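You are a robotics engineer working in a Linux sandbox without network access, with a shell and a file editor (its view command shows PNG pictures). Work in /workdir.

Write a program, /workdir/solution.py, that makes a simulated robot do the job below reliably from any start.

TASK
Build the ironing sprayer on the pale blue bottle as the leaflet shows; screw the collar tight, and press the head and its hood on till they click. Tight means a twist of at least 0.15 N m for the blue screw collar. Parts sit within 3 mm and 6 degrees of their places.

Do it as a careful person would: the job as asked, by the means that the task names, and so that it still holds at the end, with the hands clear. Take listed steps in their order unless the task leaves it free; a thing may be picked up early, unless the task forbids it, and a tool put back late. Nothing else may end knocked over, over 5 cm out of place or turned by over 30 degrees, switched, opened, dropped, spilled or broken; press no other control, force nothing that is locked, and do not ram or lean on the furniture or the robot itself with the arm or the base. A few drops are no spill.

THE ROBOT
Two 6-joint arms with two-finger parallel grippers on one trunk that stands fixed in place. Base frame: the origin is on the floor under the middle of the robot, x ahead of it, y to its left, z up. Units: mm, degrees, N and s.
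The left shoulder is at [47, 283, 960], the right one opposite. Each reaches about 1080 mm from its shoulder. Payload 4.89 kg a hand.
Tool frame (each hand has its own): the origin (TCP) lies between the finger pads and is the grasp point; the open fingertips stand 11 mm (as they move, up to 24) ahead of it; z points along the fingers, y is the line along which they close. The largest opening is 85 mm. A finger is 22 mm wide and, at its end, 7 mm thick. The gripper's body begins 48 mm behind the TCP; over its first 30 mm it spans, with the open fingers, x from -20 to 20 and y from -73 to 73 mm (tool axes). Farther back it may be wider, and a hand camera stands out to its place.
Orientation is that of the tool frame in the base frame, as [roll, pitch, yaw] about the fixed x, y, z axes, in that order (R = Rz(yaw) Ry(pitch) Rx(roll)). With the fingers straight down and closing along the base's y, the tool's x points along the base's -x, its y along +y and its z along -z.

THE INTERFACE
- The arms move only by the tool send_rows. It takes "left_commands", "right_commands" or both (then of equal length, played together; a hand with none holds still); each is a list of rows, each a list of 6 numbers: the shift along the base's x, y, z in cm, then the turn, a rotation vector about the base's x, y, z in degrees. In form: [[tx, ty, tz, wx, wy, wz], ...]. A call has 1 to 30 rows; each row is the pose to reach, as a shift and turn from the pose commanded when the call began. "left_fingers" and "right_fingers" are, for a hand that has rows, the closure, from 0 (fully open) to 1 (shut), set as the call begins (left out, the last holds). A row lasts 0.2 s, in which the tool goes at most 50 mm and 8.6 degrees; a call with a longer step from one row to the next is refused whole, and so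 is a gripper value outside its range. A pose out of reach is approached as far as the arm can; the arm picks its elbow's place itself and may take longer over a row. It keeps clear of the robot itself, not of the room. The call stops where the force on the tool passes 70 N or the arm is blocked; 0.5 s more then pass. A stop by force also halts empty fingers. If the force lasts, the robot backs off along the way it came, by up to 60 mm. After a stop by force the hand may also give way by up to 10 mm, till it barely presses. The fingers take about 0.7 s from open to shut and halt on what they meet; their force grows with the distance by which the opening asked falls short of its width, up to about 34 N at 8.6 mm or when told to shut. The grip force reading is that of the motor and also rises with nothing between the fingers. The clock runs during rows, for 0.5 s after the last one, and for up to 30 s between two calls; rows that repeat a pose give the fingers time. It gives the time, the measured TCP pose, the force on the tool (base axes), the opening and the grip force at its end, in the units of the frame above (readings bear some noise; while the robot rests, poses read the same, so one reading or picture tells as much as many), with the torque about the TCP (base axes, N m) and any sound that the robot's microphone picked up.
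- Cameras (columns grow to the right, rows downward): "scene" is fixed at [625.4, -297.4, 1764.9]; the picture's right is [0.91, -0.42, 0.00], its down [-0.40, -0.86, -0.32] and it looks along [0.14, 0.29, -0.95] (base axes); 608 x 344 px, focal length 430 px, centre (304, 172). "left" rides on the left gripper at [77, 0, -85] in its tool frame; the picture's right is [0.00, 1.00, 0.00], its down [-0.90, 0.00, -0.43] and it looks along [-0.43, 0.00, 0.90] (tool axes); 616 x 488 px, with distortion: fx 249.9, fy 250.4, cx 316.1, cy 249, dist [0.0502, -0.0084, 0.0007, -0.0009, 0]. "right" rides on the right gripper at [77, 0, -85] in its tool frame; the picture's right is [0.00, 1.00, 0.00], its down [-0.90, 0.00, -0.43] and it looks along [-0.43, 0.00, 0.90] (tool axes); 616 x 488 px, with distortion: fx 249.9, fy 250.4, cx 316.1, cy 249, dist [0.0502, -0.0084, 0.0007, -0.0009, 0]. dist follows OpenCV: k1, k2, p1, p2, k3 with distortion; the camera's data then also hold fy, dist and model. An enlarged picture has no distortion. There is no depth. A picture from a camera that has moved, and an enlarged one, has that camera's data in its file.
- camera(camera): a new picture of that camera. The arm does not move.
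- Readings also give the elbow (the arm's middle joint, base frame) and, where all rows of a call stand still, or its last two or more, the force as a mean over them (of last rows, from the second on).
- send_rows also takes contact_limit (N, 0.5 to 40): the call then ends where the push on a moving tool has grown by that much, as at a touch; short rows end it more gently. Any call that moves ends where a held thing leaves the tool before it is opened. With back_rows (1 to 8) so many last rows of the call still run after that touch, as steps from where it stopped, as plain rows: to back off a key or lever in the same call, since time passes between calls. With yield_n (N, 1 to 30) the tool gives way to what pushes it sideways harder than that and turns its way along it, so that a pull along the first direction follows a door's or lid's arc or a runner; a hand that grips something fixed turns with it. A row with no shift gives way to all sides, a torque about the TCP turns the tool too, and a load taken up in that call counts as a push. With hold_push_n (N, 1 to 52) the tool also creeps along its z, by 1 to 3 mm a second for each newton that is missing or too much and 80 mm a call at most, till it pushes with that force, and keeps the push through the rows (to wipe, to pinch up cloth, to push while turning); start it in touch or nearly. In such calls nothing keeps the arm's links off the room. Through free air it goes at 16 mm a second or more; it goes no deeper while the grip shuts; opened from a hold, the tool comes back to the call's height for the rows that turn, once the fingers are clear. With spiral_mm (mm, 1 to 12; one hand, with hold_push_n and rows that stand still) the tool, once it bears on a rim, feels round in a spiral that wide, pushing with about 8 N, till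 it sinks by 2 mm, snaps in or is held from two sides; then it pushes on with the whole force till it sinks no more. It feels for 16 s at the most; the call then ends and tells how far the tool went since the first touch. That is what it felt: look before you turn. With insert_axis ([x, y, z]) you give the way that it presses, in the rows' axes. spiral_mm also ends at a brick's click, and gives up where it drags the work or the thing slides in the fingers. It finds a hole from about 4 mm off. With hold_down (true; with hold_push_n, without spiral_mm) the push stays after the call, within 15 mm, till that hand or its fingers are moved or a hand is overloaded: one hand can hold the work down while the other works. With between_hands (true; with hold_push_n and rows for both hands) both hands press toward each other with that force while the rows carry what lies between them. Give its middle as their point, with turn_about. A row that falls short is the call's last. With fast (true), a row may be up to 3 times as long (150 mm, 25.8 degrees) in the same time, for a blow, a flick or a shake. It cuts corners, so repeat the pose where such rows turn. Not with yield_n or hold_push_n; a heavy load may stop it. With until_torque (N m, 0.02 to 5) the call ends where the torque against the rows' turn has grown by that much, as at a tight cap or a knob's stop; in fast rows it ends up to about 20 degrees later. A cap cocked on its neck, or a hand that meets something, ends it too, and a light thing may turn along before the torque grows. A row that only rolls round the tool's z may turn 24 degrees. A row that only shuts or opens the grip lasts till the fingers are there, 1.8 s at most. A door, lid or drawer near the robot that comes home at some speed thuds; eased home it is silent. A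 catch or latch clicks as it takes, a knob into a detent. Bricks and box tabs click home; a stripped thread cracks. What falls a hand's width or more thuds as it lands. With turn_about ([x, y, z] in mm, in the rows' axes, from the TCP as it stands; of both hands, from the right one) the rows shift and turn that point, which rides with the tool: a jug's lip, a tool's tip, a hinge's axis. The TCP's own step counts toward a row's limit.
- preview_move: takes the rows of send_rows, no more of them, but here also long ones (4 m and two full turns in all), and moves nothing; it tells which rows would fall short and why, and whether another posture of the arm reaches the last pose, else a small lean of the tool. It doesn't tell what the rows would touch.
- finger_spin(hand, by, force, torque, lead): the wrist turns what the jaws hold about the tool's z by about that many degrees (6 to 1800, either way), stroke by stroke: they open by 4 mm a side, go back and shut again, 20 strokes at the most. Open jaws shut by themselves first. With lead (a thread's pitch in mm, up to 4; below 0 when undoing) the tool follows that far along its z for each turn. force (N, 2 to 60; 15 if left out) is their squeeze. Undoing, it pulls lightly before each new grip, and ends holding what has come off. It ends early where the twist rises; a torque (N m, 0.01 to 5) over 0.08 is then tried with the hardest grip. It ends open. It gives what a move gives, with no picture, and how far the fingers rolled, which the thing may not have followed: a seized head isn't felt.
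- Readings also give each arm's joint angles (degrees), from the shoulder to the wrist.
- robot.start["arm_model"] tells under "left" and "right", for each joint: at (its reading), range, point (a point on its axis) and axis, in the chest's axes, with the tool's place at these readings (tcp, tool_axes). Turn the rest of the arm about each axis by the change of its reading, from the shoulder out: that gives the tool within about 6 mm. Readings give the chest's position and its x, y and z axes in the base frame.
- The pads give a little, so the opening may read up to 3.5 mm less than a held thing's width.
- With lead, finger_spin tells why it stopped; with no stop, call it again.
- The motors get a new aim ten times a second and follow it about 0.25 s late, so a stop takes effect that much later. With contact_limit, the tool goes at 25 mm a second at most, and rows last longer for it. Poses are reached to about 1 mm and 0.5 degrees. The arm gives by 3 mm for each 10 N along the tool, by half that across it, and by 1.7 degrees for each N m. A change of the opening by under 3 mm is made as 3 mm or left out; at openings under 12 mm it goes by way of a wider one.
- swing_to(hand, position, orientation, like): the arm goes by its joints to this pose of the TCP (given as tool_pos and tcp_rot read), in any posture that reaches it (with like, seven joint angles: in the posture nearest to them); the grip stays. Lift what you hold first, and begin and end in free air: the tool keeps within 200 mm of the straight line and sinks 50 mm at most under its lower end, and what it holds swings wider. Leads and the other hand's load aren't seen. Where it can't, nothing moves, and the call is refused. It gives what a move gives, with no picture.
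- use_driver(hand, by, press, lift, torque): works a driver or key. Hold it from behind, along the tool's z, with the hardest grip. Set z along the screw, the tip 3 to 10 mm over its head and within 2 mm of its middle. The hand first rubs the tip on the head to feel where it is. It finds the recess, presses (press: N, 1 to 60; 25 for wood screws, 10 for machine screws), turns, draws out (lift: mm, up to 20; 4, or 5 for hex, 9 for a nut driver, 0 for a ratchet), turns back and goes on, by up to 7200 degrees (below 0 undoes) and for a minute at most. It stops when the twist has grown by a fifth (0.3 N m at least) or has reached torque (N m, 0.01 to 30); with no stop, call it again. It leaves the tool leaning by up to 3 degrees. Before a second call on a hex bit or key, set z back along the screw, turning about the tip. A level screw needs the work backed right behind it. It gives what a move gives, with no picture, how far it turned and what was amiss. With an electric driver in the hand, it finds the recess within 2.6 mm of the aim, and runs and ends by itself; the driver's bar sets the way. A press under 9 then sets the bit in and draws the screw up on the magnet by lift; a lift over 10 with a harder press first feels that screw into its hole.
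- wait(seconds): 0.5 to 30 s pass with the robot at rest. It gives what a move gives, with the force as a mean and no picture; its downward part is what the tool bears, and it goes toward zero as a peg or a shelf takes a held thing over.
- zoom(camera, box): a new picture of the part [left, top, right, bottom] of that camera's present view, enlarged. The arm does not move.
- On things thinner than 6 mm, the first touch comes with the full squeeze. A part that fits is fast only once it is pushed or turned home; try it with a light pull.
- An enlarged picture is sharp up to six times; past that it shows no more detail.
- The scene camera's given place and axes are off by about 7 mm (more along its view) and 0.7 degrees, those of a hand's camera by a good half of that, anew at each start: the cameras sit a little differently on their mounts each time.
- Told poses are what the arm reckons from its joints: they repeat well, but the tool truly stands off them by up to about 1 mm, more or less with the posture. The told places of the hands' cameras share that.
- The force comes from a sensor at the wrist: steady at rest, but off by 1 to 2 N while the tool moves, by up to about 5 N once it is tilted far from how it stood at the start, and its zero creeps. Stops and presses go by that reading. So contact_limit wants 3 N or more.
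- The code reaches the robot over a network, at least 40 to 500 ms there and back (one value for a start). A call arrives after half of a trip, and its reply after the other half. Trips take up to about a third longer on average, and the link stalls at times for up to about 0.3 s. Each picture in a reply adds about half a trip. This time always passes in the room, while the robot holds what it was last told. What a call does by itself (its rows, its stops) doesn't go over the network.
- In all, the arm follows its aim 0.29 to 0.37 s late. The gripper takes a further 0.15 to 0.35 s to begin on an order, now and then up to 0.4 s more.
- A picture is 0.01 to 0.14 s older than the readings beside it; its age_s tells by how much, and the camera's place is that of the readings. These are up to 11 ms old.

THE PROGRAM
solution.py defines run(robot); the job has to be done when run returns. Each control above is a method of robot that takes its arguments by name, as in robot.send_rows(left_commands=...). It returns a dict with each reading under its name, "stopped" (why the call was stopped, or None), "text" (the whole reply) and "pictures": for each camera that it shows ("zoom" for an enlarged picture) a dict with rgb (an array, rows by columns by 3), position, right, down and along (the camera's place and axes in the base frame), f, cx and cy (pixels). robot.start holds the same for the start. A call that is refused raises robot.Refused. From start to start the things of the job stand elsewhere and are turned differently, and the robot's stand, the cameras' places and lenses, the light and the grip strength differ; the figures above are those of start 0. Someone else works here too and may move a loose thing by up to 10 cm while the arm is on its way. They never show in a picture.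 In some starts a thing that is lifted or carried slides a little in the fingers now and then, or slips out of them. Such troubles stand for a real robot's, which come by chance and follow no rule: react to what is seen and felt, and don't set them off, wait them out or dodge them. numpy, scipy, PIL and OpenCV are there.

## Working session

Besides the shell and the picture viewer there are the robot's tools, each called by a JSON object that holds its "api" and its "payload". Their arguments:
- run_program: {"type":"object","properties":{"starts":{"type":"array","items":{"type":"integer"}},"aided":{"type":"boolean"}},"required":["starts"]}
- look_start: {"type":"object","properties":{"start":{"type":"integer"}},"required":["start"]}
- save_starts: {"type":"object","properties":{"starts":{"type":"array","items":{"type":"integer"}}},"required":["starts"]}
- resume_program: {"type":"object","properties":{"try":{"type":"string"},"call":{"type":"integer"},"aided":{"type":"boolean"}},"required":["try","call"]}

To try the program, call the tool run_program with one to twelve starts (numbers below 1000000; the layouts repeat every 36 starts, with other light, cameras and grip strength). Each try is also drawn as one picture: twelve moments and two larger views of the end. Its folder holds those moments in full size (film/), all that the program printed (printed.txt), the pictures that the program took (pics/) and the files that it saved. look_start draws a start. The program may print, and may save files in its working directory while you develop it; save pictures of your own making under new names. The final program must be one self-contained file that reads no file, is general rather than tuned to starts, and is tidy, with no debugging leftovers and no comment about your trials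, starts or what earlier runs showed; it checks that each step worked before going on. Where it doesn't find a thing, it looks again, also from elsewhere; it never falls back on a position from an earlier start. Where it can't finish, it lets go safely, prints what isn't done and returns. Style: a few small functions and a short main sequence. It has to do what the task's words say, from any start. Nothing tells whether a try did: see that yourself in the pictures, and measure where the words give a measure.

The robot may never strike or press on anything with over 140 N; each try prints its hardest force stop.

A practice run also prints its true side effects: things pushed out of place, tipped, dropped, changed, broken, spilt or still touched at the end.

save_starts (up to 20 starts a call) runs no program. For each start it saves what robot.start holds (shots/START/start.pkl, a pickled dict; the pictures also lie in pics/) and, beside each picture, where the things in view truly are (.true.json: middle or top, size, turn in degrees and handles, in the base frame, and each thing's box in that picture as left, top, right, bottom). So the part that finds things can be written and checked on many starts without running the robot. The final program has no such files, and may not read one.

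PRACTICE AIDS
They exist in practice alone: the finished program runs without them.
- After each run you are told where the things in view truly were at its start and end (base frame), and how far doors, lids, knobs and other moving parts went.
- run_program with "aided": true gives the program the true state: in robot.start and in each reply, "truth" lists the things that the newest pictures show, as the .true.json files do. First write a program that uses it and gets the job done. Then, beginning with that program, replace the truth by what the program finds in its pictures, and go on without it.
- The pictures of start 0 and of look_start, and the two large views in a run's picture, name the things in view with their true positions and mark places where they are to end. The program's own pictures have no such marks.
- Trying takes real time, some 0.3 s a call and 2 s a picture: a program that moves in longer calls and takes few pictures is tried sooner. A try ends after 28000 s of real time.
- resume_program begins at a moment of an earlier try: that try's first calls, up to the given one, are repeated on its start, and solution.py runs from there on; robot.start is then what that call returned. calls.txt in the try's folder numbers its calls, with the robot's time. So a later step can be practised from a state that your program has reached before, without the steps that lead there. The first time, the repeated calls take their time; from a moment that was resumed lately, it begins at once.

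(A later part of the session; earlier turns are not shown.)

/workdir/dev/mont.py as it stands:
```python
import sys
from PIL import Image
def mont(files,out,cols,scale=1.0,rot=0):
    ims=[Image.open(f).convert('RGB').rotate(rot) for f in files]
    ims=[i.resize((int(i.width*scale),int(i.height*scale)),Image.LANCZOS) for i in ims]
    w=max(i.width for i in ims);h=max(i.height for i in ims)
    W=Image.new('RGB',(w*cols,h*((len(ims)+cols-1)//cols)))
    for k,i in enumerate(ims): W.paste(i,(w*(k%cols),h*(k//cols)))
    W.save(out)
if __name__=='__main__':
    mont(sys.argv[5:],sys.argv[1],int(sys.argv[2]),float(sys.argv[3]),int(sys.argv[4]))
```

```bash
cd /workdir/runs/024_start5 && cat printed.txt; python3 ../../dev/mont.py m.png 5 0.55 0 fit*.jpg d*.jpg; tail -1 calls.txt
```

```text
  fit001_HOOD by take: [ 808.59 -236.13  763.09] d=[ 0.09 -0.13  0.  ] up=[0. 0.] yaw=-140.6 score 0.91
at grip [0.41 0.63 0.04] [-0.9  0.7  0.1]
width 25.2 14.5 [-0.9  0.9  0.1]
  [16 send_rows t=1032.3] stopped in row 2 (right hand): the force on the tool changed by as much as was asked; the commanded pose now lies on the row's line, as far along as the tool got
stopped in row 2 (right hand): the force on the tool changed by as much as was asked; the commanded pose now lies on the row's line, as far along as the tool got
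  fit002_HOOD by take: [ 739.33 -300.63  763.09] d=[-0.67 -0.63  0.  ] up=[0. 0.] yaw=40.4 score 1.00
at grip [-0.09 -0.43 -0.04] [-1.   1.7  0.7]
width 25.2 30.6 [-0.9  1.5  0.7]
  fit003_HOOD by inhand: [ 738.96 -300.79  793.32] d=[-0.09 -0.12 -0.44] up=[0.62 0.1 ] yaw=39.7 score 0.96
  fit004_grp by run: [785.93   0.71 914.15] d=[-0.07 -0.99  0.16] up=[4.42 3.81] yaw=40.1 score 0.72
  fit005_HOOD by run: [785.4    0.68 946.98] d=[0.23 0.45 0.82] up=[4.83 1.26] yaw=41.0 score 0.23
27 [-5.47 -0.99 33.88] [ 2.12  2.75 -7.02]
   T green pump piston [786.0, 1.0, 900.0] -85.0 3 [876.0, 923.0]
   T white spray head [796.0, 9.0, 926.0] -140.0 6 [909.0, 942.0]
   T blue head hood [786.0, -1.0, 958.0] -139.0 6 [945.0, 972.0]
25 [-5.91 -1.57 33.03] [ 2.3   2.85 -5.39]
   T green pump piston [786.0, 1.0, 900.0] -85.0 3 [876.0, 923.0]
   T white spray head [796.0, 9.0, 926.0] -140.0 6 [909.0, 942.0]
   T blue head hood [786.0, -1.0, 957.0] -139.0 7 [944.0, 971.0]
23 [-5.61 -1.12 31.96] [ 1.68  2.46 -3.85]
   T green pump piston [786.0, 1.0, 900.0] -85.0 3 [876.0, 923.0]
   T white spray head [796.0, 9.0, 926.0] -140.0 6 [909.0, 942.0]
   T blue head hood [786.0, -1.0, 956.0] -139.0 6 [943.0, 970.0]
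21 [-6.1  -1.55 30.61] [ 1.71  2.75 -2.94]
   T green pump piston [786.0, 1.0, 900.0] -85.0 3 [876.0, 923.0]
   T white spray head [796.0, 9.0, 926.0] -140.0 6 [909.0, 942.0]
   T blue head hood [786.0, -2.0, 955.0] -139.0 6 [942.0, 969.0]
19 [-6.39 -1.05 29.58] [ 1.97  1.72 -1.2 ]
   T green pump piston [786.0, 1.0, 900.0] -85.0 3 [876.0, 923.0]
   T white spray head [796.0, 9.0, 926.0] -140.0 6 [909.0, 942.0]
   T blue head hood [785.0, -1.0, 954.0] -139.0 6 [940.0, 968.0]
17 [-6.11 -1.56 28.7 ] [0.42 1.81 0.65]
   T green pump piston [786.0, 1.0, 900.0] -85.0 3 [876.0, 923.0]
   T white spray head [796.0, 9.0, 926.0] -140.0 6 [909.0, 942.0]
   T blue head hood [785.0, -2.0, 953.0] -139.0 6 [940.0, 967.0]
15 [-6.07 -1.02 27.62] [-0.28  0.92  2.69]
   T green pump piston [786.0, 1.0, 900.0] -85.0 3 [876.0, 923.0]
   T white spray head [796.0, 9.0, 926.0] -140.0 6 [909.0, 942.0]
   T blue head hood [785.0, -1.0, 952.0] -139.0 6 [938.0, 966.0]
13 [-6.09 -1.41 26.81] [-0.47  1.76  3.77]
   T green pump piston [786.0, 0.0, 900.0] -85.0 3 [876.0, 923.0]
   T white spray head [796.0, 8.0, 926.0] -140.0 6 [909.0, 942.0]
   T blue head hood [785.0, -2.0, 951.0] -139.0 6 [938.0, 965.0]
11 [-6.86 -1.34 25.22] [0.03 1.18 5.63]
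   T green pump piston [786.0, 0.0, 900.0] -84.0 3 [876.0, 923.0]
   T white spray head [796.0, 8.0, 926.0] -139.0 6 [909.0, 942.0]
   T blue head hood [785.0, -2.0, 950.0] -139.0 6 [936.0, 964.0]
9 [-6.34 -0.9  24.68] [-0.79  0.98  6.86]
   T green pump piston [786.0, 0.0, 900.0] -84.0 3 [876.0, 923.0]
   T white spray head [796.0, 8.0, 926.0] -139.0 6 [909.0, 942.0]
   T blue head hood [785.0, -2.0, 949.0] -139.0 6 [935.0, 963.0]
7 [-6.85 -1.33 23.12] [-0.94  1.41  9.35]
   T green pump piston [786.0, 0.0, 900.0] -84.0 3 [876.0, 923.0]
   T white spray head [796.0, 8.0, 926.0] -139.0 6 [909.0, 942.0]
   T blue head hood [784.0, -3.0, 948.0] -139.0 6 [934.0, 961.0]
5 [-6.99 -1.11 22.2 ] [-0.96  1.2  10.46]
   T green pump piston [786.0, 0.0, 900.0] -84.0 3 [876.0, 923.0]
   T white spray head [796.0, 8.0, 926.0] -139.0 6 [909.0, 942.0]
   T blue head hood [784.0, -2.0, 947.0] -139.0 6 [933.0, 961.0]
3 [-6.57 -0.89 21.25] [-1.77  0.94 12.28]
   T green pump piston [786.0, 0.0, 900.0] -84.0 3 [876.0, 923.0]
   T white spray head [796.0, 9.0, 926.0] -139.0 6 [909.0, 942.0]
   T blue head hood [784.0, -2.0, 946.0] -139.0 6 [932.0, 960.0]
1 [-6.48 -0.86 20.36] [-1.94  0.58 13.57]
   T green pump piston [786.0, 0.0, 900.0] -84.0 3 [876.0, 923.0]
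   T white spray head [796.0, 9.0, 926.0] -139.0 6 [909.0, 942.0]
   T blue head hood [784.0, -2.0, 945.0] -139.0 6 [931.0, 958.0]
-1 [-6.81 -0.87 18.82] [-2.2   0.5  15.46]
   T green pump piston [786.0, 0.0, 900.0] -84.0 3 [876.0, 923.0]
   T white spray head [796.0, 8.0, 926.0] -139.0 6 [909.0, 942.0]
   T blue head hood [784.0, -3.0, 943.0] -139.0 6 [930.0, 957.0]
-3 [-6.93 -1.   17.3 ] [-2.42  0.78 17.35]
   T green pump piston [786.0, 0.0, 900.0] -84.0 3 [876.0, 923.0]
   T white spray head [796.0, 8.0, 926.0] -139.0 6 [909.0, 942.0]
   T blue head hood [784.0, -3.0, 942.0] -139.0 6 [928.0, 956.0]
-5 [-7.13 -0.98 16.48] [-2.41  0.51 18.95]
   T green pump piston [786.0, 0.0, 900.0] -84.0 3 [876.0, 923.0]
   T white spray head [796.0, 8.0, 926.0] -139.0 6 [909.0, 942.0]
   T blue head hood [783.0, -3.0, 941.0] -139.0 6 [927.0, 955.0]
-7 [-7.08 -0.88 15.28] [-2.52  0.02 21.05]
   T green pump piston [786.0, 0.0, 900.0] -84.0 3 [876.0, 923.0]
   T white spray head [796.0, 8.0, 926.0] -139.0 6 [909.0, 942.0]
   T blue head hood [783.0, -3.0, 940.0] -139.0 6 [926.0, 954.0]
-9 [-6.69 -1.09 14.41] [-2.38 -0.32 22.07]
   T green pump piston [786.0, 0.0, 900.0] -84.0 3 [876.0, 923.0]
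   T white spray head [796.0, 8.0, 926.0] -139.0 6 [909.0, 942.0]
   T blue head hood [783.0, -3.0, 939.0] -139.0 6 [925.0, 953.0]
-11 [-6.91 -0.73 13.3 ] [-2.43 -0.81 23.67]
   T green pump piston [786.0, 0.0, 900.0] -84.0 3 [876.0, 923.0]
   T white spray head [796.0, 9.0, 926.0] -139.0 6 [909.0, 942.0]
   T blue head hood [783.0, -3.0, 938.0] -139.0 6 [924.0, 951.0]
-13 [-7.44 -1.24 11.75] [-1.56 -2.08 23.96]
   T green pump piston [786.0, 0.0, 900.0] -84.0 3 [876.0, 923.0]
   T white spray head [796.0, 8.0, 926.0] -139.0 6 [909.0, 942.0]
   T blue head hood [783.0, -4.0, 936.0] -139.0 6 [923.0, 950.0]
   T green pump piston [786.0, 1.0, 900.0] -84.0 3 [876.0, 923.0]
   T blue trigger [805.0, 17.0, 909.0] -139.0 6 [881.0, 937.0]
   T red spray nozzle [815.0, 26.0, 927.0] -138.0 6 [918.0, 936.0]
   T white spray head [796.0, 9.0, 926.0] -139.0 6 [909.0, 942.0]
   T blue head hood [783.0, -3.0, 936.0] -139.0 6 [922.0, 949.0]
  fit006_grp by run: [786.18   0.49 914.95] d=[ 0.24 -0.22  0.8 ] up=[5.59 3.01] yaw=41.9 score 0.26
  fit007_HOOD by run: [784.71  -1.69 923.2 ] d=[ 0.49 -0.14 -0.1 ] up=[3.83 3.04] yaw=41.8 score 0.19
[-3.42 -0.43  7.94] [-1.2  -1.3  -0.02]
[103]
748 1110.0 s zoom
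```

View /workdir/runs/024_start5/m.png

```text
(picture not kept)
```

```bash
cd /workdir && sed -n '670,692p' runs/024_start5/calls.txt; grep -n "def read" -A9 dev/core.py
```

```text
670 1046.7 s send_rows
671 1047.9 s send_rows
672 1049.0 s send_rows
673 1051.4 s send_rows
674 1053.0 s send_rows
675 1053.1 s zoom
676 1055.1 s send_rows
677 1058.8 s send_rows
678 1059.0 s zoom
679 1059.2 s zoom
680 1061.7 s send_rows
681 1062.8 s send_rows
682 1064.0 s send_rows
683 1065.1 s send_rows
684 1066.3 s send_rows
685 1066.4 s zoom
686 1066.7 s zoom
687 1068.2 s send_rows
688 1069.3 s send_rows
689 1070.5 s send_rows
690 1071.6 s send_rows
691 1073.5 s send_rows
692 1073.7 s camera
337:    def read(self, reply):
338-        rotation = Rotation.from_euler("xyz", reply[self.side + "_tcp_rot"], degrees=True).as_matrix()
339-        self.tool = pose(reply[self.side + "_tool_pos"], rotation)
340-        self.force = np.array(reply[self.side + "_force"])
341-        self.torque = np.array(reply[self.side + "_torque"])
342-        self.width = reply[self.side + "_grip_width"]
343-        self.reply = reply
344-        return reply
345-
346-    def posture(self, tool):
```

```bash
cd /workdir && ls && ls dev runs && wc -l dev/*.py && cat dev/core.py
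```

```text
dev
lay.py
pics
runs
shots
solution.py
start0
dev:
base.py
core.py
debug.py
e0.py
e1.py
exp.py
mont.py
r1.py
s1.py
t1.py
t2.py
t3.py
t4.py
t5.py
t6.py
t7.py
views_head.pkl
views_hood.pkl

runs:
003_start1
004_start0
005_start0
006_start0
007_start0
008_start0
009_start0
010_start27
011_start5
012_start5
013_start5
014_start5
015_start5
016_start5
017_start5
018_start5
019_start5
020_start5
021_start5
022_start5
023_start5
024_start5
   64 dev/base.py
  483 dev/core.py
   34 dev/debug.py
   45 dev/e0.py
   32 dev/e1.py
   70 dev/exp.py
   11 dev/mont.py
   30 dev/r1.py
   80 dev/s1.py
   45 dev/t1.py
   15 dev/t2.py
   25 dev/t3.py
   11 dev/t4.py
    8 dev/t5.py
    5 dev/t6.py
   20 dev/t7.py
  978 total
"""Build the ironing sprayer. Lengths are in mm, angles in degrees, poses are 4 x 4 matrices."""
import cv2
import numpy as np
from scipy.ndimage import map_coordinates
from scipy.optimize import least_squares
from scipy.spatial import ConvexHull
from scipy.spatial.transform import Rotation


class Trouble(Exception):
    """A step did not come out as it should."""


# ---------------------------------------------------------------- poses

def pose(position=(0, 0, 0), rotation=None):
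    result = np.eye(4)
    result[:3, 3] = position
    if rotation is not None:
        result[:3, :3] = rotation
    return result


def turn(vector):
    return Rotation.from_rotvec(vector, degrees=True).as_matrix()


def turn_vector(rotation):
    return Rotation.from_matrix(rotation).as_rotvec(degrees=True)


def spin(yaw):
    return turn([0, 0, yaw])


def attitude(yaw, lean=0.0):
    """Fingers down; a positive lean swings the camera up over the fingertips."""
    return spin(yaw) @ turn([0, lean, 0]) @ np.diag([-1.0, 1.0, -1.0])


def apply(frame, points):
    return np.asarray(points, float) @ frame[:3, :3].T + frame[:3, 3]


def shifted(frame, shift):
    return pose(frame[:3, 3] + shift, frame[:3, :3])


def raised(frame, height):
    return shifted(frame, [0, 0, height])


def nudged(frame, change):
    """The frame shifted by change[:3] and turned about its origin by change[3:]."""
    return pose(frame[:3, 3] + change[:3], turn(change[3:]) @ frame[:3, :3])


def wrap(angle):
    return (angle + 180) % 360 - 180


def heading(vector):
    return np.degrees(np.arctan2(vector[1], vector[0]))


def tilt(frame):
    return np.degrees(np.arccos(np.clip(frame[2, 2], -1, 1)))


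inv = np.linalg.inv
norm = np.linalg.norm


# ---------------------------------------------------------------- shapes

def line(start, end, spacing=0.8):
    start, end = np.array(start, float), np.array(end, float)
    count = int(np.clip(norm(end - start) / spacing, 2, 40))
    points = start + np.outer((np.arange(count) + 0.5) / count, end - start)
    return np.c_[points, np.tile((end - start) / norm(end - start), (count, 1))]


def ring(radius, height):
    a = np.linspace(0, 2 * np.pi, int(30 + 4 * radius), endpoint=False)
    return np.c_[radius * np.cos(a), radius * np.sin(a), height + 0 * a, -np.sin(a), np.cos(a), 0 * a]


class Lathe:
    """A round body: rows of (height, inner radius, outer radius), and its edges worth fitting."""

    def __init__(self, rows, rings, walls=()):
        self.rows, self.walls = np.array(rows, float), walls
        self.rings = [ring(*each) for each in rings]

    def edges(self, eye):
        sides = []
        for radius, low, high in self.walls:
            if norm(eye[:2]) > max(3 * radius, 0.3 * abs(eye[2])):
                for sign in (1, -1):
                    x, y, _ = spin(heading(eye) + sign * np.degrees(np.arccos(radius / norm(eye[:2]))))[:, 0] * radius
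                    sides.append(line([x, y, low], [x, y, high]))
        return np.vstack(self.rings + sides)

    def holds(self, points):
        radius, z = norm(points[..., :2], axis=-1), points[..., 2]
        heights, inner, outer = self.rows.T
        return ((z > heights[0]) & (z < heights[-1] - 0.1)
                & (radius > np.interp(z, heights, inner) + 0.1) & (radius < np.interp(z, heights, outer) - 0.1))


class Ball:
    def __init__(self, radius):
        self.radius = radius

    def edges(self, eye):
        facing = Rotation.align_vectors([eye - [0, 0, self.radius]], [[0, 0, 1]])[0].as_matrix()
        outline = ring(self.radius, 0)
        return np.c_[outline[:, :3] @ facing.T + [0, 0, self.radius], outline[:, 3:] @ facing.T]

    def holds(self, points):
        return norm(points - [0, 0, self.radius], axis=-1) < self.radius - 0.2


class Hull:
    """A convex body along x: rows of (x, bottom, top, half width), grown all round by its edges' radius."""

    def __init__(self, rows, radius=0.0):
        corners = np.array([[x, side * half, z] for x, low, high, half in rows for side in (1, -1) for z in (low, high)])
        rounding = np.array([turn([0, up, 0])[:, 0] @ spin(yaw) for up in range(-90, 91, 30) for yaw in range(0, 360, 30)])
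        hull = ConvexHull((corners[:, None] + radius * rounding).reshape(-1, 3) if radius else corners)
        self.faces = np.unique(hull.equations.round(6), axis=0)
        ridges = [(hull.points[np.delete(hull.simplices[face], k)], hull.equations[[face, beside]])
                  for face, others in enumerate(hull.neighbors) for k, beside in enumerate(others) if face < beside]
        self.ridges = [(line(*ends), faces) for ends, faces in ridges if norm(ends[0] - ends[1]) > 2.5]

    def edges(self, eye):
        return np.vstack([points for points, faces in self.ridges if np.prod(faces @ [*eye, 1]) < 0])

    def holds(self, points):
        return (points @ self.faces[:, :3].T + self.faces[:, 3] < -0.1).all(axis=-1)


class Group:
    """Shapes fixed to each other, each with its pose in the group."""

    def __init__(self, *members):
        self.members = [member if isinstance(member, tuple) else (member, pose()) for member in members]

    def edges(self, eye):
        found = [(shape.edges(apply(inv(place), eye)), place) for shape, place in self.members]
        return np.vstack([np.c_[apply(place, e[:, :3]), e[:, 3:] @ place[:3, :3].T] for e, place in found])

    def holds(self, points):
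        return np.any([shape.holds(apply(inv(place), points)) for shape, place in self.members], axis=0)


def block(x0, x1, half, z0, z1, radius=0.0):
    return Hull([(x, z0 + radius, z1 - radius, half - radius) for x in (x0 + radius, x1 - radius)], radius)


NECK = Lathe([(-22, 11.5, 13.85), (0, 11.5, 13.85)], [(11.5, 0), (13.85, 0)])
SEAL = Lathe([(0, 9.3, 11.2), (6, 9.3, 11.2), (6.1, 9.3, 13.9), (8, 9.3, 13.9), (8.5, 9.8, 13.9), (9, 10.3, 13.4)],
             [(13.9, 8.5), (13.9, 6.3), (10.3, 9), (11.2, 0)], [(11.2, 0, 6)])
BARREL = Lathe([(0, 3.4, 8.5), (3, 7, 9), (49, 7, 9), (49.1, 7, 13.9), (50.8, 7, 13.9), (51.5, 7.7, 13.9), (52, 8.2, 13.4)],
               [(13.9, 51.5), (13.9, 49.4), (8.2, 52), (7, 50.8), (8.5, 0)], [(9, 4, 48)])
TUBE = Lathe([(0, -1, 2.9), (72.4, -1, 2.9), (73.2, -1, 6.55), (78, 3, 6.55), (79.4, 4, 6.55), (80, 4.5, 6)],
             [(6.55, 79.4), (6.55, 73.3), (4.5, 80), (3.05, 78)], [(2.9, 3, 72), (6.55, 73.5, 79)])
BALL = Ball(4.3)
SPRING = Lathe([(0, 5.3, 6.3), (24, 5.3, 6.3)], [(6.3, 23.3), (5.3, 0.7), (6.3, 0.5)], [(6.3, 0, 24)])
PISTON = Lathe([(0, -1, 5.5), (2, -1, 6.7), (9, -1, 6.7), (9.1, -1, 3.6), (43, -1, 3.6), (46, -1, 2.3)],
               [(6.7, 8.8), (6.7, 2), (2.3, 46), (3.6, 43)], [(3.6, 9, 43), (6.7, 2, 9)])
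BUSH = Lathe([(0, 3.9, 6.6), (5, 3.9, 6.6), (5.1, 3.9, 13.9), (7.5, 3.9, 13.9), (8, 4.1, 13.4)],
             [(13.9, 7.5), (13.9, 5.2), (4, 7.9)], [(6.6, 1, 5)])
COLLAR = Lathe([(0, 15, 17.9), (18.5, 15, 17.9), (18.6, 4.9, 17.5), (21, 4.9, 17.5), (21.5, 4.9, 17)],
               [(17.5, 21), (4.9, 21.5), (17.8, 0)], [(17.9, 0, 18)])
NOSE = Hull([(16, 14.5, 21.5, 3.5), (39.7, 14.5, 21.5, 3.5), (41.8, 15.5, 20.5, 2.5)])
HEAD = Group(block(-20, 16, 9, 9, 27, 2), NOSE, Lathe([(0, -1, 9), (9, -1, 9)], [(9, 0.4)], [(9, 0.5, 8.5)]))
BLADE = [(8, -4.8, 5, 7), (17.5, -3.4, 3.6, 7), (28.5, -1, 4.6, 6.8), (38.5, 3.2, 8.2, 6.6), (46.3, 9.7, 13.4, 6.4)]
TRIGGER = Group(block(-5, 5, 8, -8, 8), *[(Hull(rows), pose(rotation=turn([0, 90, 0]))) for rows in zip(BLADE, BLADE[1:])])
NOZZLE = block(0, 18.8, 8, -8, 8)
HOOD = Hull([(-19.5, 5.9, 15.4, 10.5), (-15.6, 2, 19.8, 10.5), (0.6, 2, 21.4, 10.5), (17.6, 2, 19.7, 10.5)], 2)


# ---------------------------------------------------------------- seeing

CAMERA = pose([76.7, 0, -84.8], np.array([[0, 1, 0], [-0.9039, 0, -0.4278], [-0.4278, 0, 0.9039]]).T)


def fingertip(width):
    """How far the fingertips stand ahead of the TCP at this opening."""
    return np.sqrt(57.5 ** 2 - (width / 2 - 5.5) ** 2) - 33


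def finger_shape(width):
    """The fingers and their links, as far as they hide things from a camera (tool frame)."""
    tip = fingertip(width)
    boxes = [(11.3, -0.3, 7.5, tip - 38, tip + 0.3), (8, 7, 14, tip - 38, tip - 3), (20, -3, 30, tip - 90, tip - 33)]
    return Group(*[(block(-x, x, (far - near) / 2, low, high), pose([0, side * (width + near + far) / 2, 0]))
                   for x, near, far, low, high in boxes for side in (1, -1)])


class View:
    """An enlarged (so undistorted) picture with the pose of its camera."""

    def __init__(self, picture, tool, camera, screens):
        self.rgb, self.tool, self.camera, self.screens = picture["rgb"], tool, camera, screens
        self.focal, self.centre = picture["f"], np.array([picture["cx"], picture["cy"]]) - 0.5
        self.image = cv2.GaussianBlur(np.log(self.rgb + np.float32(20)), (0, 0), 1.3)
        self.slope = np.stack(np.gradient(self.image, axis=(1, 0)), axis=-1)
        self.grain = max(float(np.median(norm(self.slope[::4, ::4, :, 0], axis=-1))), 0.002)

    @property
    def eye(self):
        return self.camera[:3, 3]

    def project(self, points):
        seen = apply(inv(self.camera), points)
        return self.centre + self.focal * seen[..., :2] / seen[..., 2:]

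    def point(self, pixel, height):
        """Where the ray through a pixel meets the level plane at this height."""
        pixel = (np.asarray(pixel, float) - self.centre) / self.focal
        ray = np.concatenate([pixel, np.ones_like(pixel[..., :1])], axis=-1) @ self.camera[:3, :3].T
        return self.eye + ray * (height - self.eye[2]) / ray[..., 2:]

    def scale(self, point):
        return self.focal / apply(inv(self.camera), point)[2]

    def outline(self, shape, place, screens=()):
        """The shape's unhidden edge points (its own frame), their pixels and their normals in the picture."""
        edges = shape.edges(apply(inv(place), self.eye))
        points = apply(place, edges[:, :3])
        toward = (self.eye - points) / norm(self.eye - points, axis=1, keepdims=True)
        rays = points[:, None] + toward[:, None] * np.geomspace(0.5, 90, 45)[:, None]
        keep = np.ones(len(points), bool)
        for body, where in [(shape, place), *self.screens, *screens]:
            keep &= ~body.holds(apply(inv(where), rays)).any(axis=1)
        pixels = self.project(points)
        along = self.project(points + 0.01 * edges[:, 3:] @ place[:3, :3].T) - pixels
        keep &= norm(along, axis=1) > 0.002 * self.scale(place[:3, 3])
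        normals = along[:, ::-1] * [1, -1] / (norm(along, axis=1, keepdims=True) + 1e-12)
        return edges[keep, :3], pixels[keep], normals[keep]

    def best_shift(self, pixels, normals, reach):
        """The shift of an outline, within reach (pixels), that lays it best on the picture's edges."""
        best, size = np.zeros(2), np.array(self.rgb.shape[1::-1])
        pick = slice(None, None, max(1, len(pixels) // 150))
        pixels, normals = pixels[pick], normals[pick]
        for span, step in ((reach, 2.0), (2, 1.0)):
            steps = np.arange(-span, span + 0.1, step)
            shifts = best + np.stack(np.meshgrid(steps, steps), axis=-1).reshape(-1, 2)
            spots = np.clip(np.rint(pixels + shifts[:, None]).astype(int), 0, size - 1)
            across = norm(np.einsum("spck,pk->spc", self.slope[spots[..., 1], spots[..., 0]], normals), axis=-1)
            scores = (across / (across + 8 * self.grain)).mean(axis=1)
            best = shifts[scores.argmax()]
        return best, scores.max()

    def nearest_edges(self, pixels, normals, span):
        """For each outline point: the offset of the clearest edge near it, and how much to trust that edge."""
        steps = np.arange(-np.ceil(span) - 1, np.ceil(span) + 1.1, 0.5)
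        spots = pixels[:, None] + steps[:, None] * normals[:, None]
        colours = np.stack([map_coordinates(self.image[..., c], [spots[..., 1], spots[..., 0]], order=1, mode="nearest")
                            for c in range(3)], axis=-1)
        slope, steps = norm(colours[:, 2:] - colours[:, :-2], axis=-1), steps[1:-1]
        before, peak, after = slope[:, :-2], slope[:, 1:-1], slope[:, 2:]
        merit = (peak >= before) * (peak >= after) * peak * np.exp(-0.5 * (steps[1:-1] / span) ** 2)
        at = np.arange(len(pixels)), merit.argmax(axis=1)
        fine = 0.25 * (before - after)[at] / ((before - 2 * peak + after)[at] - 1e-9)
        trust = np.clip((peak[at] / self.grain - 2) / 4, 0, 1) * (merit[at] > 0)
        return steps[1:-1][at[1]] + np.clip(fine, -0.5, 0.5), trust


def matches(shape, place, view, span, screens=()):
    """Edge points of the shape with the picture's edges that they belong to; span is in mm."""
    points, pixels, normals = view.outline(shape, place, screens)
    offsets, trust = view.nearest_edges(pixels, normals, max(2.0, span * view.scale(place[:3, 3])))
    return points, pixels + offsets[:, None] * normals, normals, trust


def misfit(place, view, match):
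    points, found, normals, trust = match
    return ((view.project(apply(place, points)) - found) * normals).sum(axis=1) * trust


def fit(shape, views, place, give, reach=0.0, screens=()):
    """Fit a shape to pictures. give: the doubt in x, y, z and the three turns. Returns the pose and a 0-1 score."""
    give = np.array(give, float)
    free = give > 0
    if reach:
        view, middle = views[0], apply(place, shape.edges(apply(inv(place), views[0].eye))[:, :3].mean(axis=0))
        _, pixels, normals = view.outline(shape, place, screens)
        if len(pixels) < 12:
            return place, 0.0
        shift, _ = view.best_shift(pixels, normals, reach * view.scale(middle))
        moves = np.array([view.project(middle + axis * doubt * 0.01) - view.project(middle) for axis, doubt in zip(np.eye(3), give)]).T
        place = shifted(place, give[:3] * 0.01 * (np.linalg.pinv(moves) @ shift))
    change = np.zeros(6)

    def moved(values):
        change[free] = values * give[free]
        return nudged(place, change)

    values = np.zeros(free.sum())
    for span in (0.9, 0.5, 0.3, 0.2):
        now = moved(values)
        found = [matches(shape, now, view, span, screens) for view in views]

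        def residuals(v):
            errors = np.concatenate([misfit(moved(v), view, match) for view, match in zip(views, found)])
            return np.r_[errors / (1 + (errors / (5 * span)) ** 2) ** 0.4, 2 * v]

        values = least_squares(residuals, values, method="lm", max_nfev=60).x
    place = moved(values)
    good = [match[3] * (abs(misfit(place, view, match)) < max(1.2, 0.2 * view.scale(place[:3, 3])))
            for view, match in zip(views, found)]
    return place, min(float(each.sum() / max(len(each), 20)) for each in good)


# ---------------------------------------------------------------- the arms

STRETCH = 803


class Hand:
    """One arm with its gripper and camera."""

    def __init__(self, robot, side):
        self.robot, self.side = robot, side
        self.sign = 1 if side == "left" else -1
        self.base = np.array(robot.start["chest position"]) + [60, 420 * self.sign, 0]
        self.mount = CAMERA
        self.other = None
        self.elbow_room = 500
        self.read(robot.start)
        self.aim = self.tool

    def read(self, reply):
        rotation = Rotation.from_euler("xyz", reply[self.side + "_tcp_rot"], degrees=True).as_matrix()
        self.tool = pose(reply[self.side + "_tool_pos"], rotation)
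        self.force = np.array(reply[self.side + "_force"])
        self.torque = np.array(reply[self.side + "_torque"])
        self.width = reply[self.side + "_grip_width"]
        self.reply = reply
        return reply

    def posture(self, tool):
        """The arm's heading, the way from its shoulder to its wrist, and the last joint's angle for a tool pose."""
        wrist = apply(tool, [0, 0, -242]) - self.base
        bearing = heading(wrist) + self.sign * np.degrees(np.arcsin(min(1, 134 / norm(wrist[:2]))))
        across = spin(bearing)[:, 1]
        link = np.cross(tool[:3, 2], across)
        link /= norm(link)
        wrist = wrist - 100 * link
        last = np.degrees(np.arctan2(np.cross(tool[:3, 0], -link) @ tool[:3, 2], -link @ tool[:3, 0]))
        return bearing, wrist - across * (wrist @ across), last

    def reaches(self, tool):
        _, wrist, last = self.posture(tool)
        return norm(wrist) < STRETCH and abs(last) < 169 and self.sign * (self.base + wrist)[1] < self.elbow_room

    def within_reach(self, tool):
        """The pose, drawn toward the shoulder if it lies too far out."""
        wrist = self.posture(tool)[1]
        return shifted(tool, -wrist * [1, 1, 0] * max(0, norm(wrist) - STRETCH - 4) * norm(wrist) / norm(wrist[:2]) ** 2)

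    def yaw(self, tool):
        """The tool's yaw, counted on from the arm's heading so that it follows the last joint."""
        bearing = self.posture(tool)[0]
        return bearing + wrap(heading(tool[:3, 1]) - 90 - bearing)

    def between(self, start, end, step):
        """Poses from start to end; the turn about the vertical goes the way the last joint allows."""
        yaws = self.yaw(start), self.yaw(end)
        leans = [spin(-yaw) @ tool[:3, :3] for yaw, tool in zip(yaws, (start, end))]
        swing, shift = turn_vector(leans[1] @ leans[0].T), end[:3, 3] - start[:3, 3]
        count = int(max(norm(shift) / step, np.hypot(yaws[1] - yaws[0], norm(swing)) / 7.5)) + 1
        poses = [pose(start[:3, 3] + shift * k, spin(yaws[0] + (yaws[1] - yaws[0]) * k) @ turn(swing * k) @ leans[0])
                 for k in np.arange(1, count) / count]
        return [self.within_reach(each) for each in poses] + [end]

    def play(self, poses, **options):
        """Run through the poses; returns why the robot stopped early, or None."""
        for first in range(0, len(poses), 22):
            batch = poses[first:first + 22]
            rows = [[*(p[:3, 3] - self.aim[:3, 3]) / 10, *turn_vector(p[:3, :3] @ self.aim[:3, :3].T)] for p in batch]
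            reply = self.read(self.robot.send_rows(**{self.side + "_commands": np.round(rows, 4).tolist()}, **options))
            self.aim = self.tool if reply["stopped"] else batch[-1]
            if reply["stopped"]:
                return reply["stopped"]
        return None

    def move(self, *goals, step=40.0, **options):
        poses = [self.aim]
        for goal in goals:
            poses += self.between(poses[-1], goal, step)
        return self.play(poses[1:] + poses[-1:], **options)

    def settle(self, goal, within=0.3):
        """Go to a pose close by and correct what the joints leave over."""
        self.move(goal, step=15)
        for _ in range(3):
            error = goal[:3, 3] - self.tool[:3, 3]
            if norm(error) < within:
                break
            self.play([shifted(self.aim, error * (0.7 if norm(error) < 1 else 1))] * 2)

    def open_to(self, width):
        self.play([self.aim] * 2, **{self.side + "_fingers": float(np.clip(1 - width / 85.5, 0, 1))})

    def look(self, point, size):
        """A picture that shows at least `size` mm around the point."""
        seen = apply(inv(self.tool @ self.mount), point)
        u, v = np.array([316, 249]) + 250 * seen[:2] / seen[2]
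        half = np.clip(250 * size / seen[2], 41, 244) * np.array([616 / 488, 1])
        u, v = np.clip([u, v], half, [616, 488] - half)
        box = np.round([u - half[0], v - half[1], u + half[0], v + half[1]]).tolist()
        picture = self.robot.zoom(camera=self.side, box=box)["pictures"]["zoom"]
        axes = np.array([picture["right"], picture["down"], picture["along"]]).T
        tool = pose(self.tool[:3, 3], Rotation.from_matrix(axes @ CAMERA[:3, :3].T).as_matrix())
        screens = [(finger_shape(hand.width), hand.tool) for hand in (self, self.other)]
        return View(picture, tool, tool @ self.mount, screens)

    def vantage(self, point, yaw, lean, distance, above=0.0):
        """The tool pose from which the camera sees the point `above` degrees off its axis, away from the fingers."""
        rotation = attitude(yaw, lean)
        ray = apply(self.mount, distance * turn([above, 0, 0])[:, 2])
        return pose(np.asarray(point) - rotation @ ray, rotation)


def calibrate(hand, rim):
    """Find how the hand's camera sits on its mount from several views of the bottle's rim. Returns the rim's pose."""
    views, found = [], []
    toward = heading(rim[:3, 3] - hand.base)
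    for yaw, lean, distance, above in ((-60, -30, 190, 5), (0, -45, 170, 10), (45, -30, 280, 5), (120, 30, 260, 15),
                                       (155, 35, 170, -10), (155, 42, 280, -10)):
        hand.move(hand.vantage(rim[:3, 3], toward + hand.sign * yaw, lean, distance, above))
        view = hand.look(rim[:3, 3], 28)
        seen, score = fit(NECK, [view], rim, [5, 5, 5, 0, 0, 0], reach=12)
        if score > 0.4:
            views.append(view)
            found.append(matches(NECK, seen, view, 0.2))
    if len(views) < 5:
        raise Trouble("the bottle's neck is not seen clearly")

    def residuals(values):
        errors = []
        for view, match in zip(views, found):
            view.camera = view.tool @ CAMERA @ nudged(pose(), values[:6])
            errors.append(misfit(shifted(rim, values[6:]), view, match))
        return np.r_[np.concatenate(errors), values[:3] / 4, values[3:6] / 0.4]

    values = least_squares(residuals, np.zeros(9), loss="soft_l1", f_scale=0.7).x
    hand.mount = CAMERA @ nudged(pose(), values[:6])
    return shifted(rim, values[6:])


# ---------------------------------------------------------------- room for the gripper

def gripper_points(width):
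    """Points all over the gripper, its camera and its wrist (tool frame)."""
    tip, half = fingertip(width), width / 2
    boxes = [(-11, 11, half, half + 7.5, tip - 38, tip), (-8, 8, half + 7, half + 14, tip - 38, tip - 5),
             (-19, 19, half, half + 30, tip - 50, tip - 34), (-20, 20, 0, half / 2 + 48, -50, tip - 50),
             (-20, 20, 0, half / 4 + 62, -95, -50), (-38, 38, 0, 38, -200, -95), (-50, 50, 0, 50, -290, -200),
             (38, 98, 0, 15, -125, -81), (-60, -28, 0, 24, -125, -78)]
    points = []
    for box in boxes:
        spacing = 5 if box[4] > -40 else 10
        axes = [np.linspace(low, high, int((high - low) / spacing) + 2) for low, high in zip(box[::2], box[1::2])]
        points.append(np.stack(np.meshgrid(*axes), axis=-1).reshape(-1, 3))
    points = np.vstack(points)
    return np.vstack([points, points * [1, -1, 1]])


def clearance(points, obstacles):
    """The least distance from the points to upright obstacles: rows of (x, y, half side, corner radius, top)."""
    obstacles = np.array(obstacles, float)
    points = points[points[:, 2] < obstacles[:, 4].max() + 25]
    if not len(points):
        return 25.0
    outside = np.maximum(abs(points[:, None, :2] - obstacles[:, :2]) - obstacles[:, 2:3], 0)
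    sideways, above = norm(outside, axis=-1) - obstacles[:, 3], points[:, 2:] - obstacles[:, 4]
    return float(np.where((sideways > 0) & (above > 0), np.hypot(sideways, above), np.maximum(sideways, above)).min())
```

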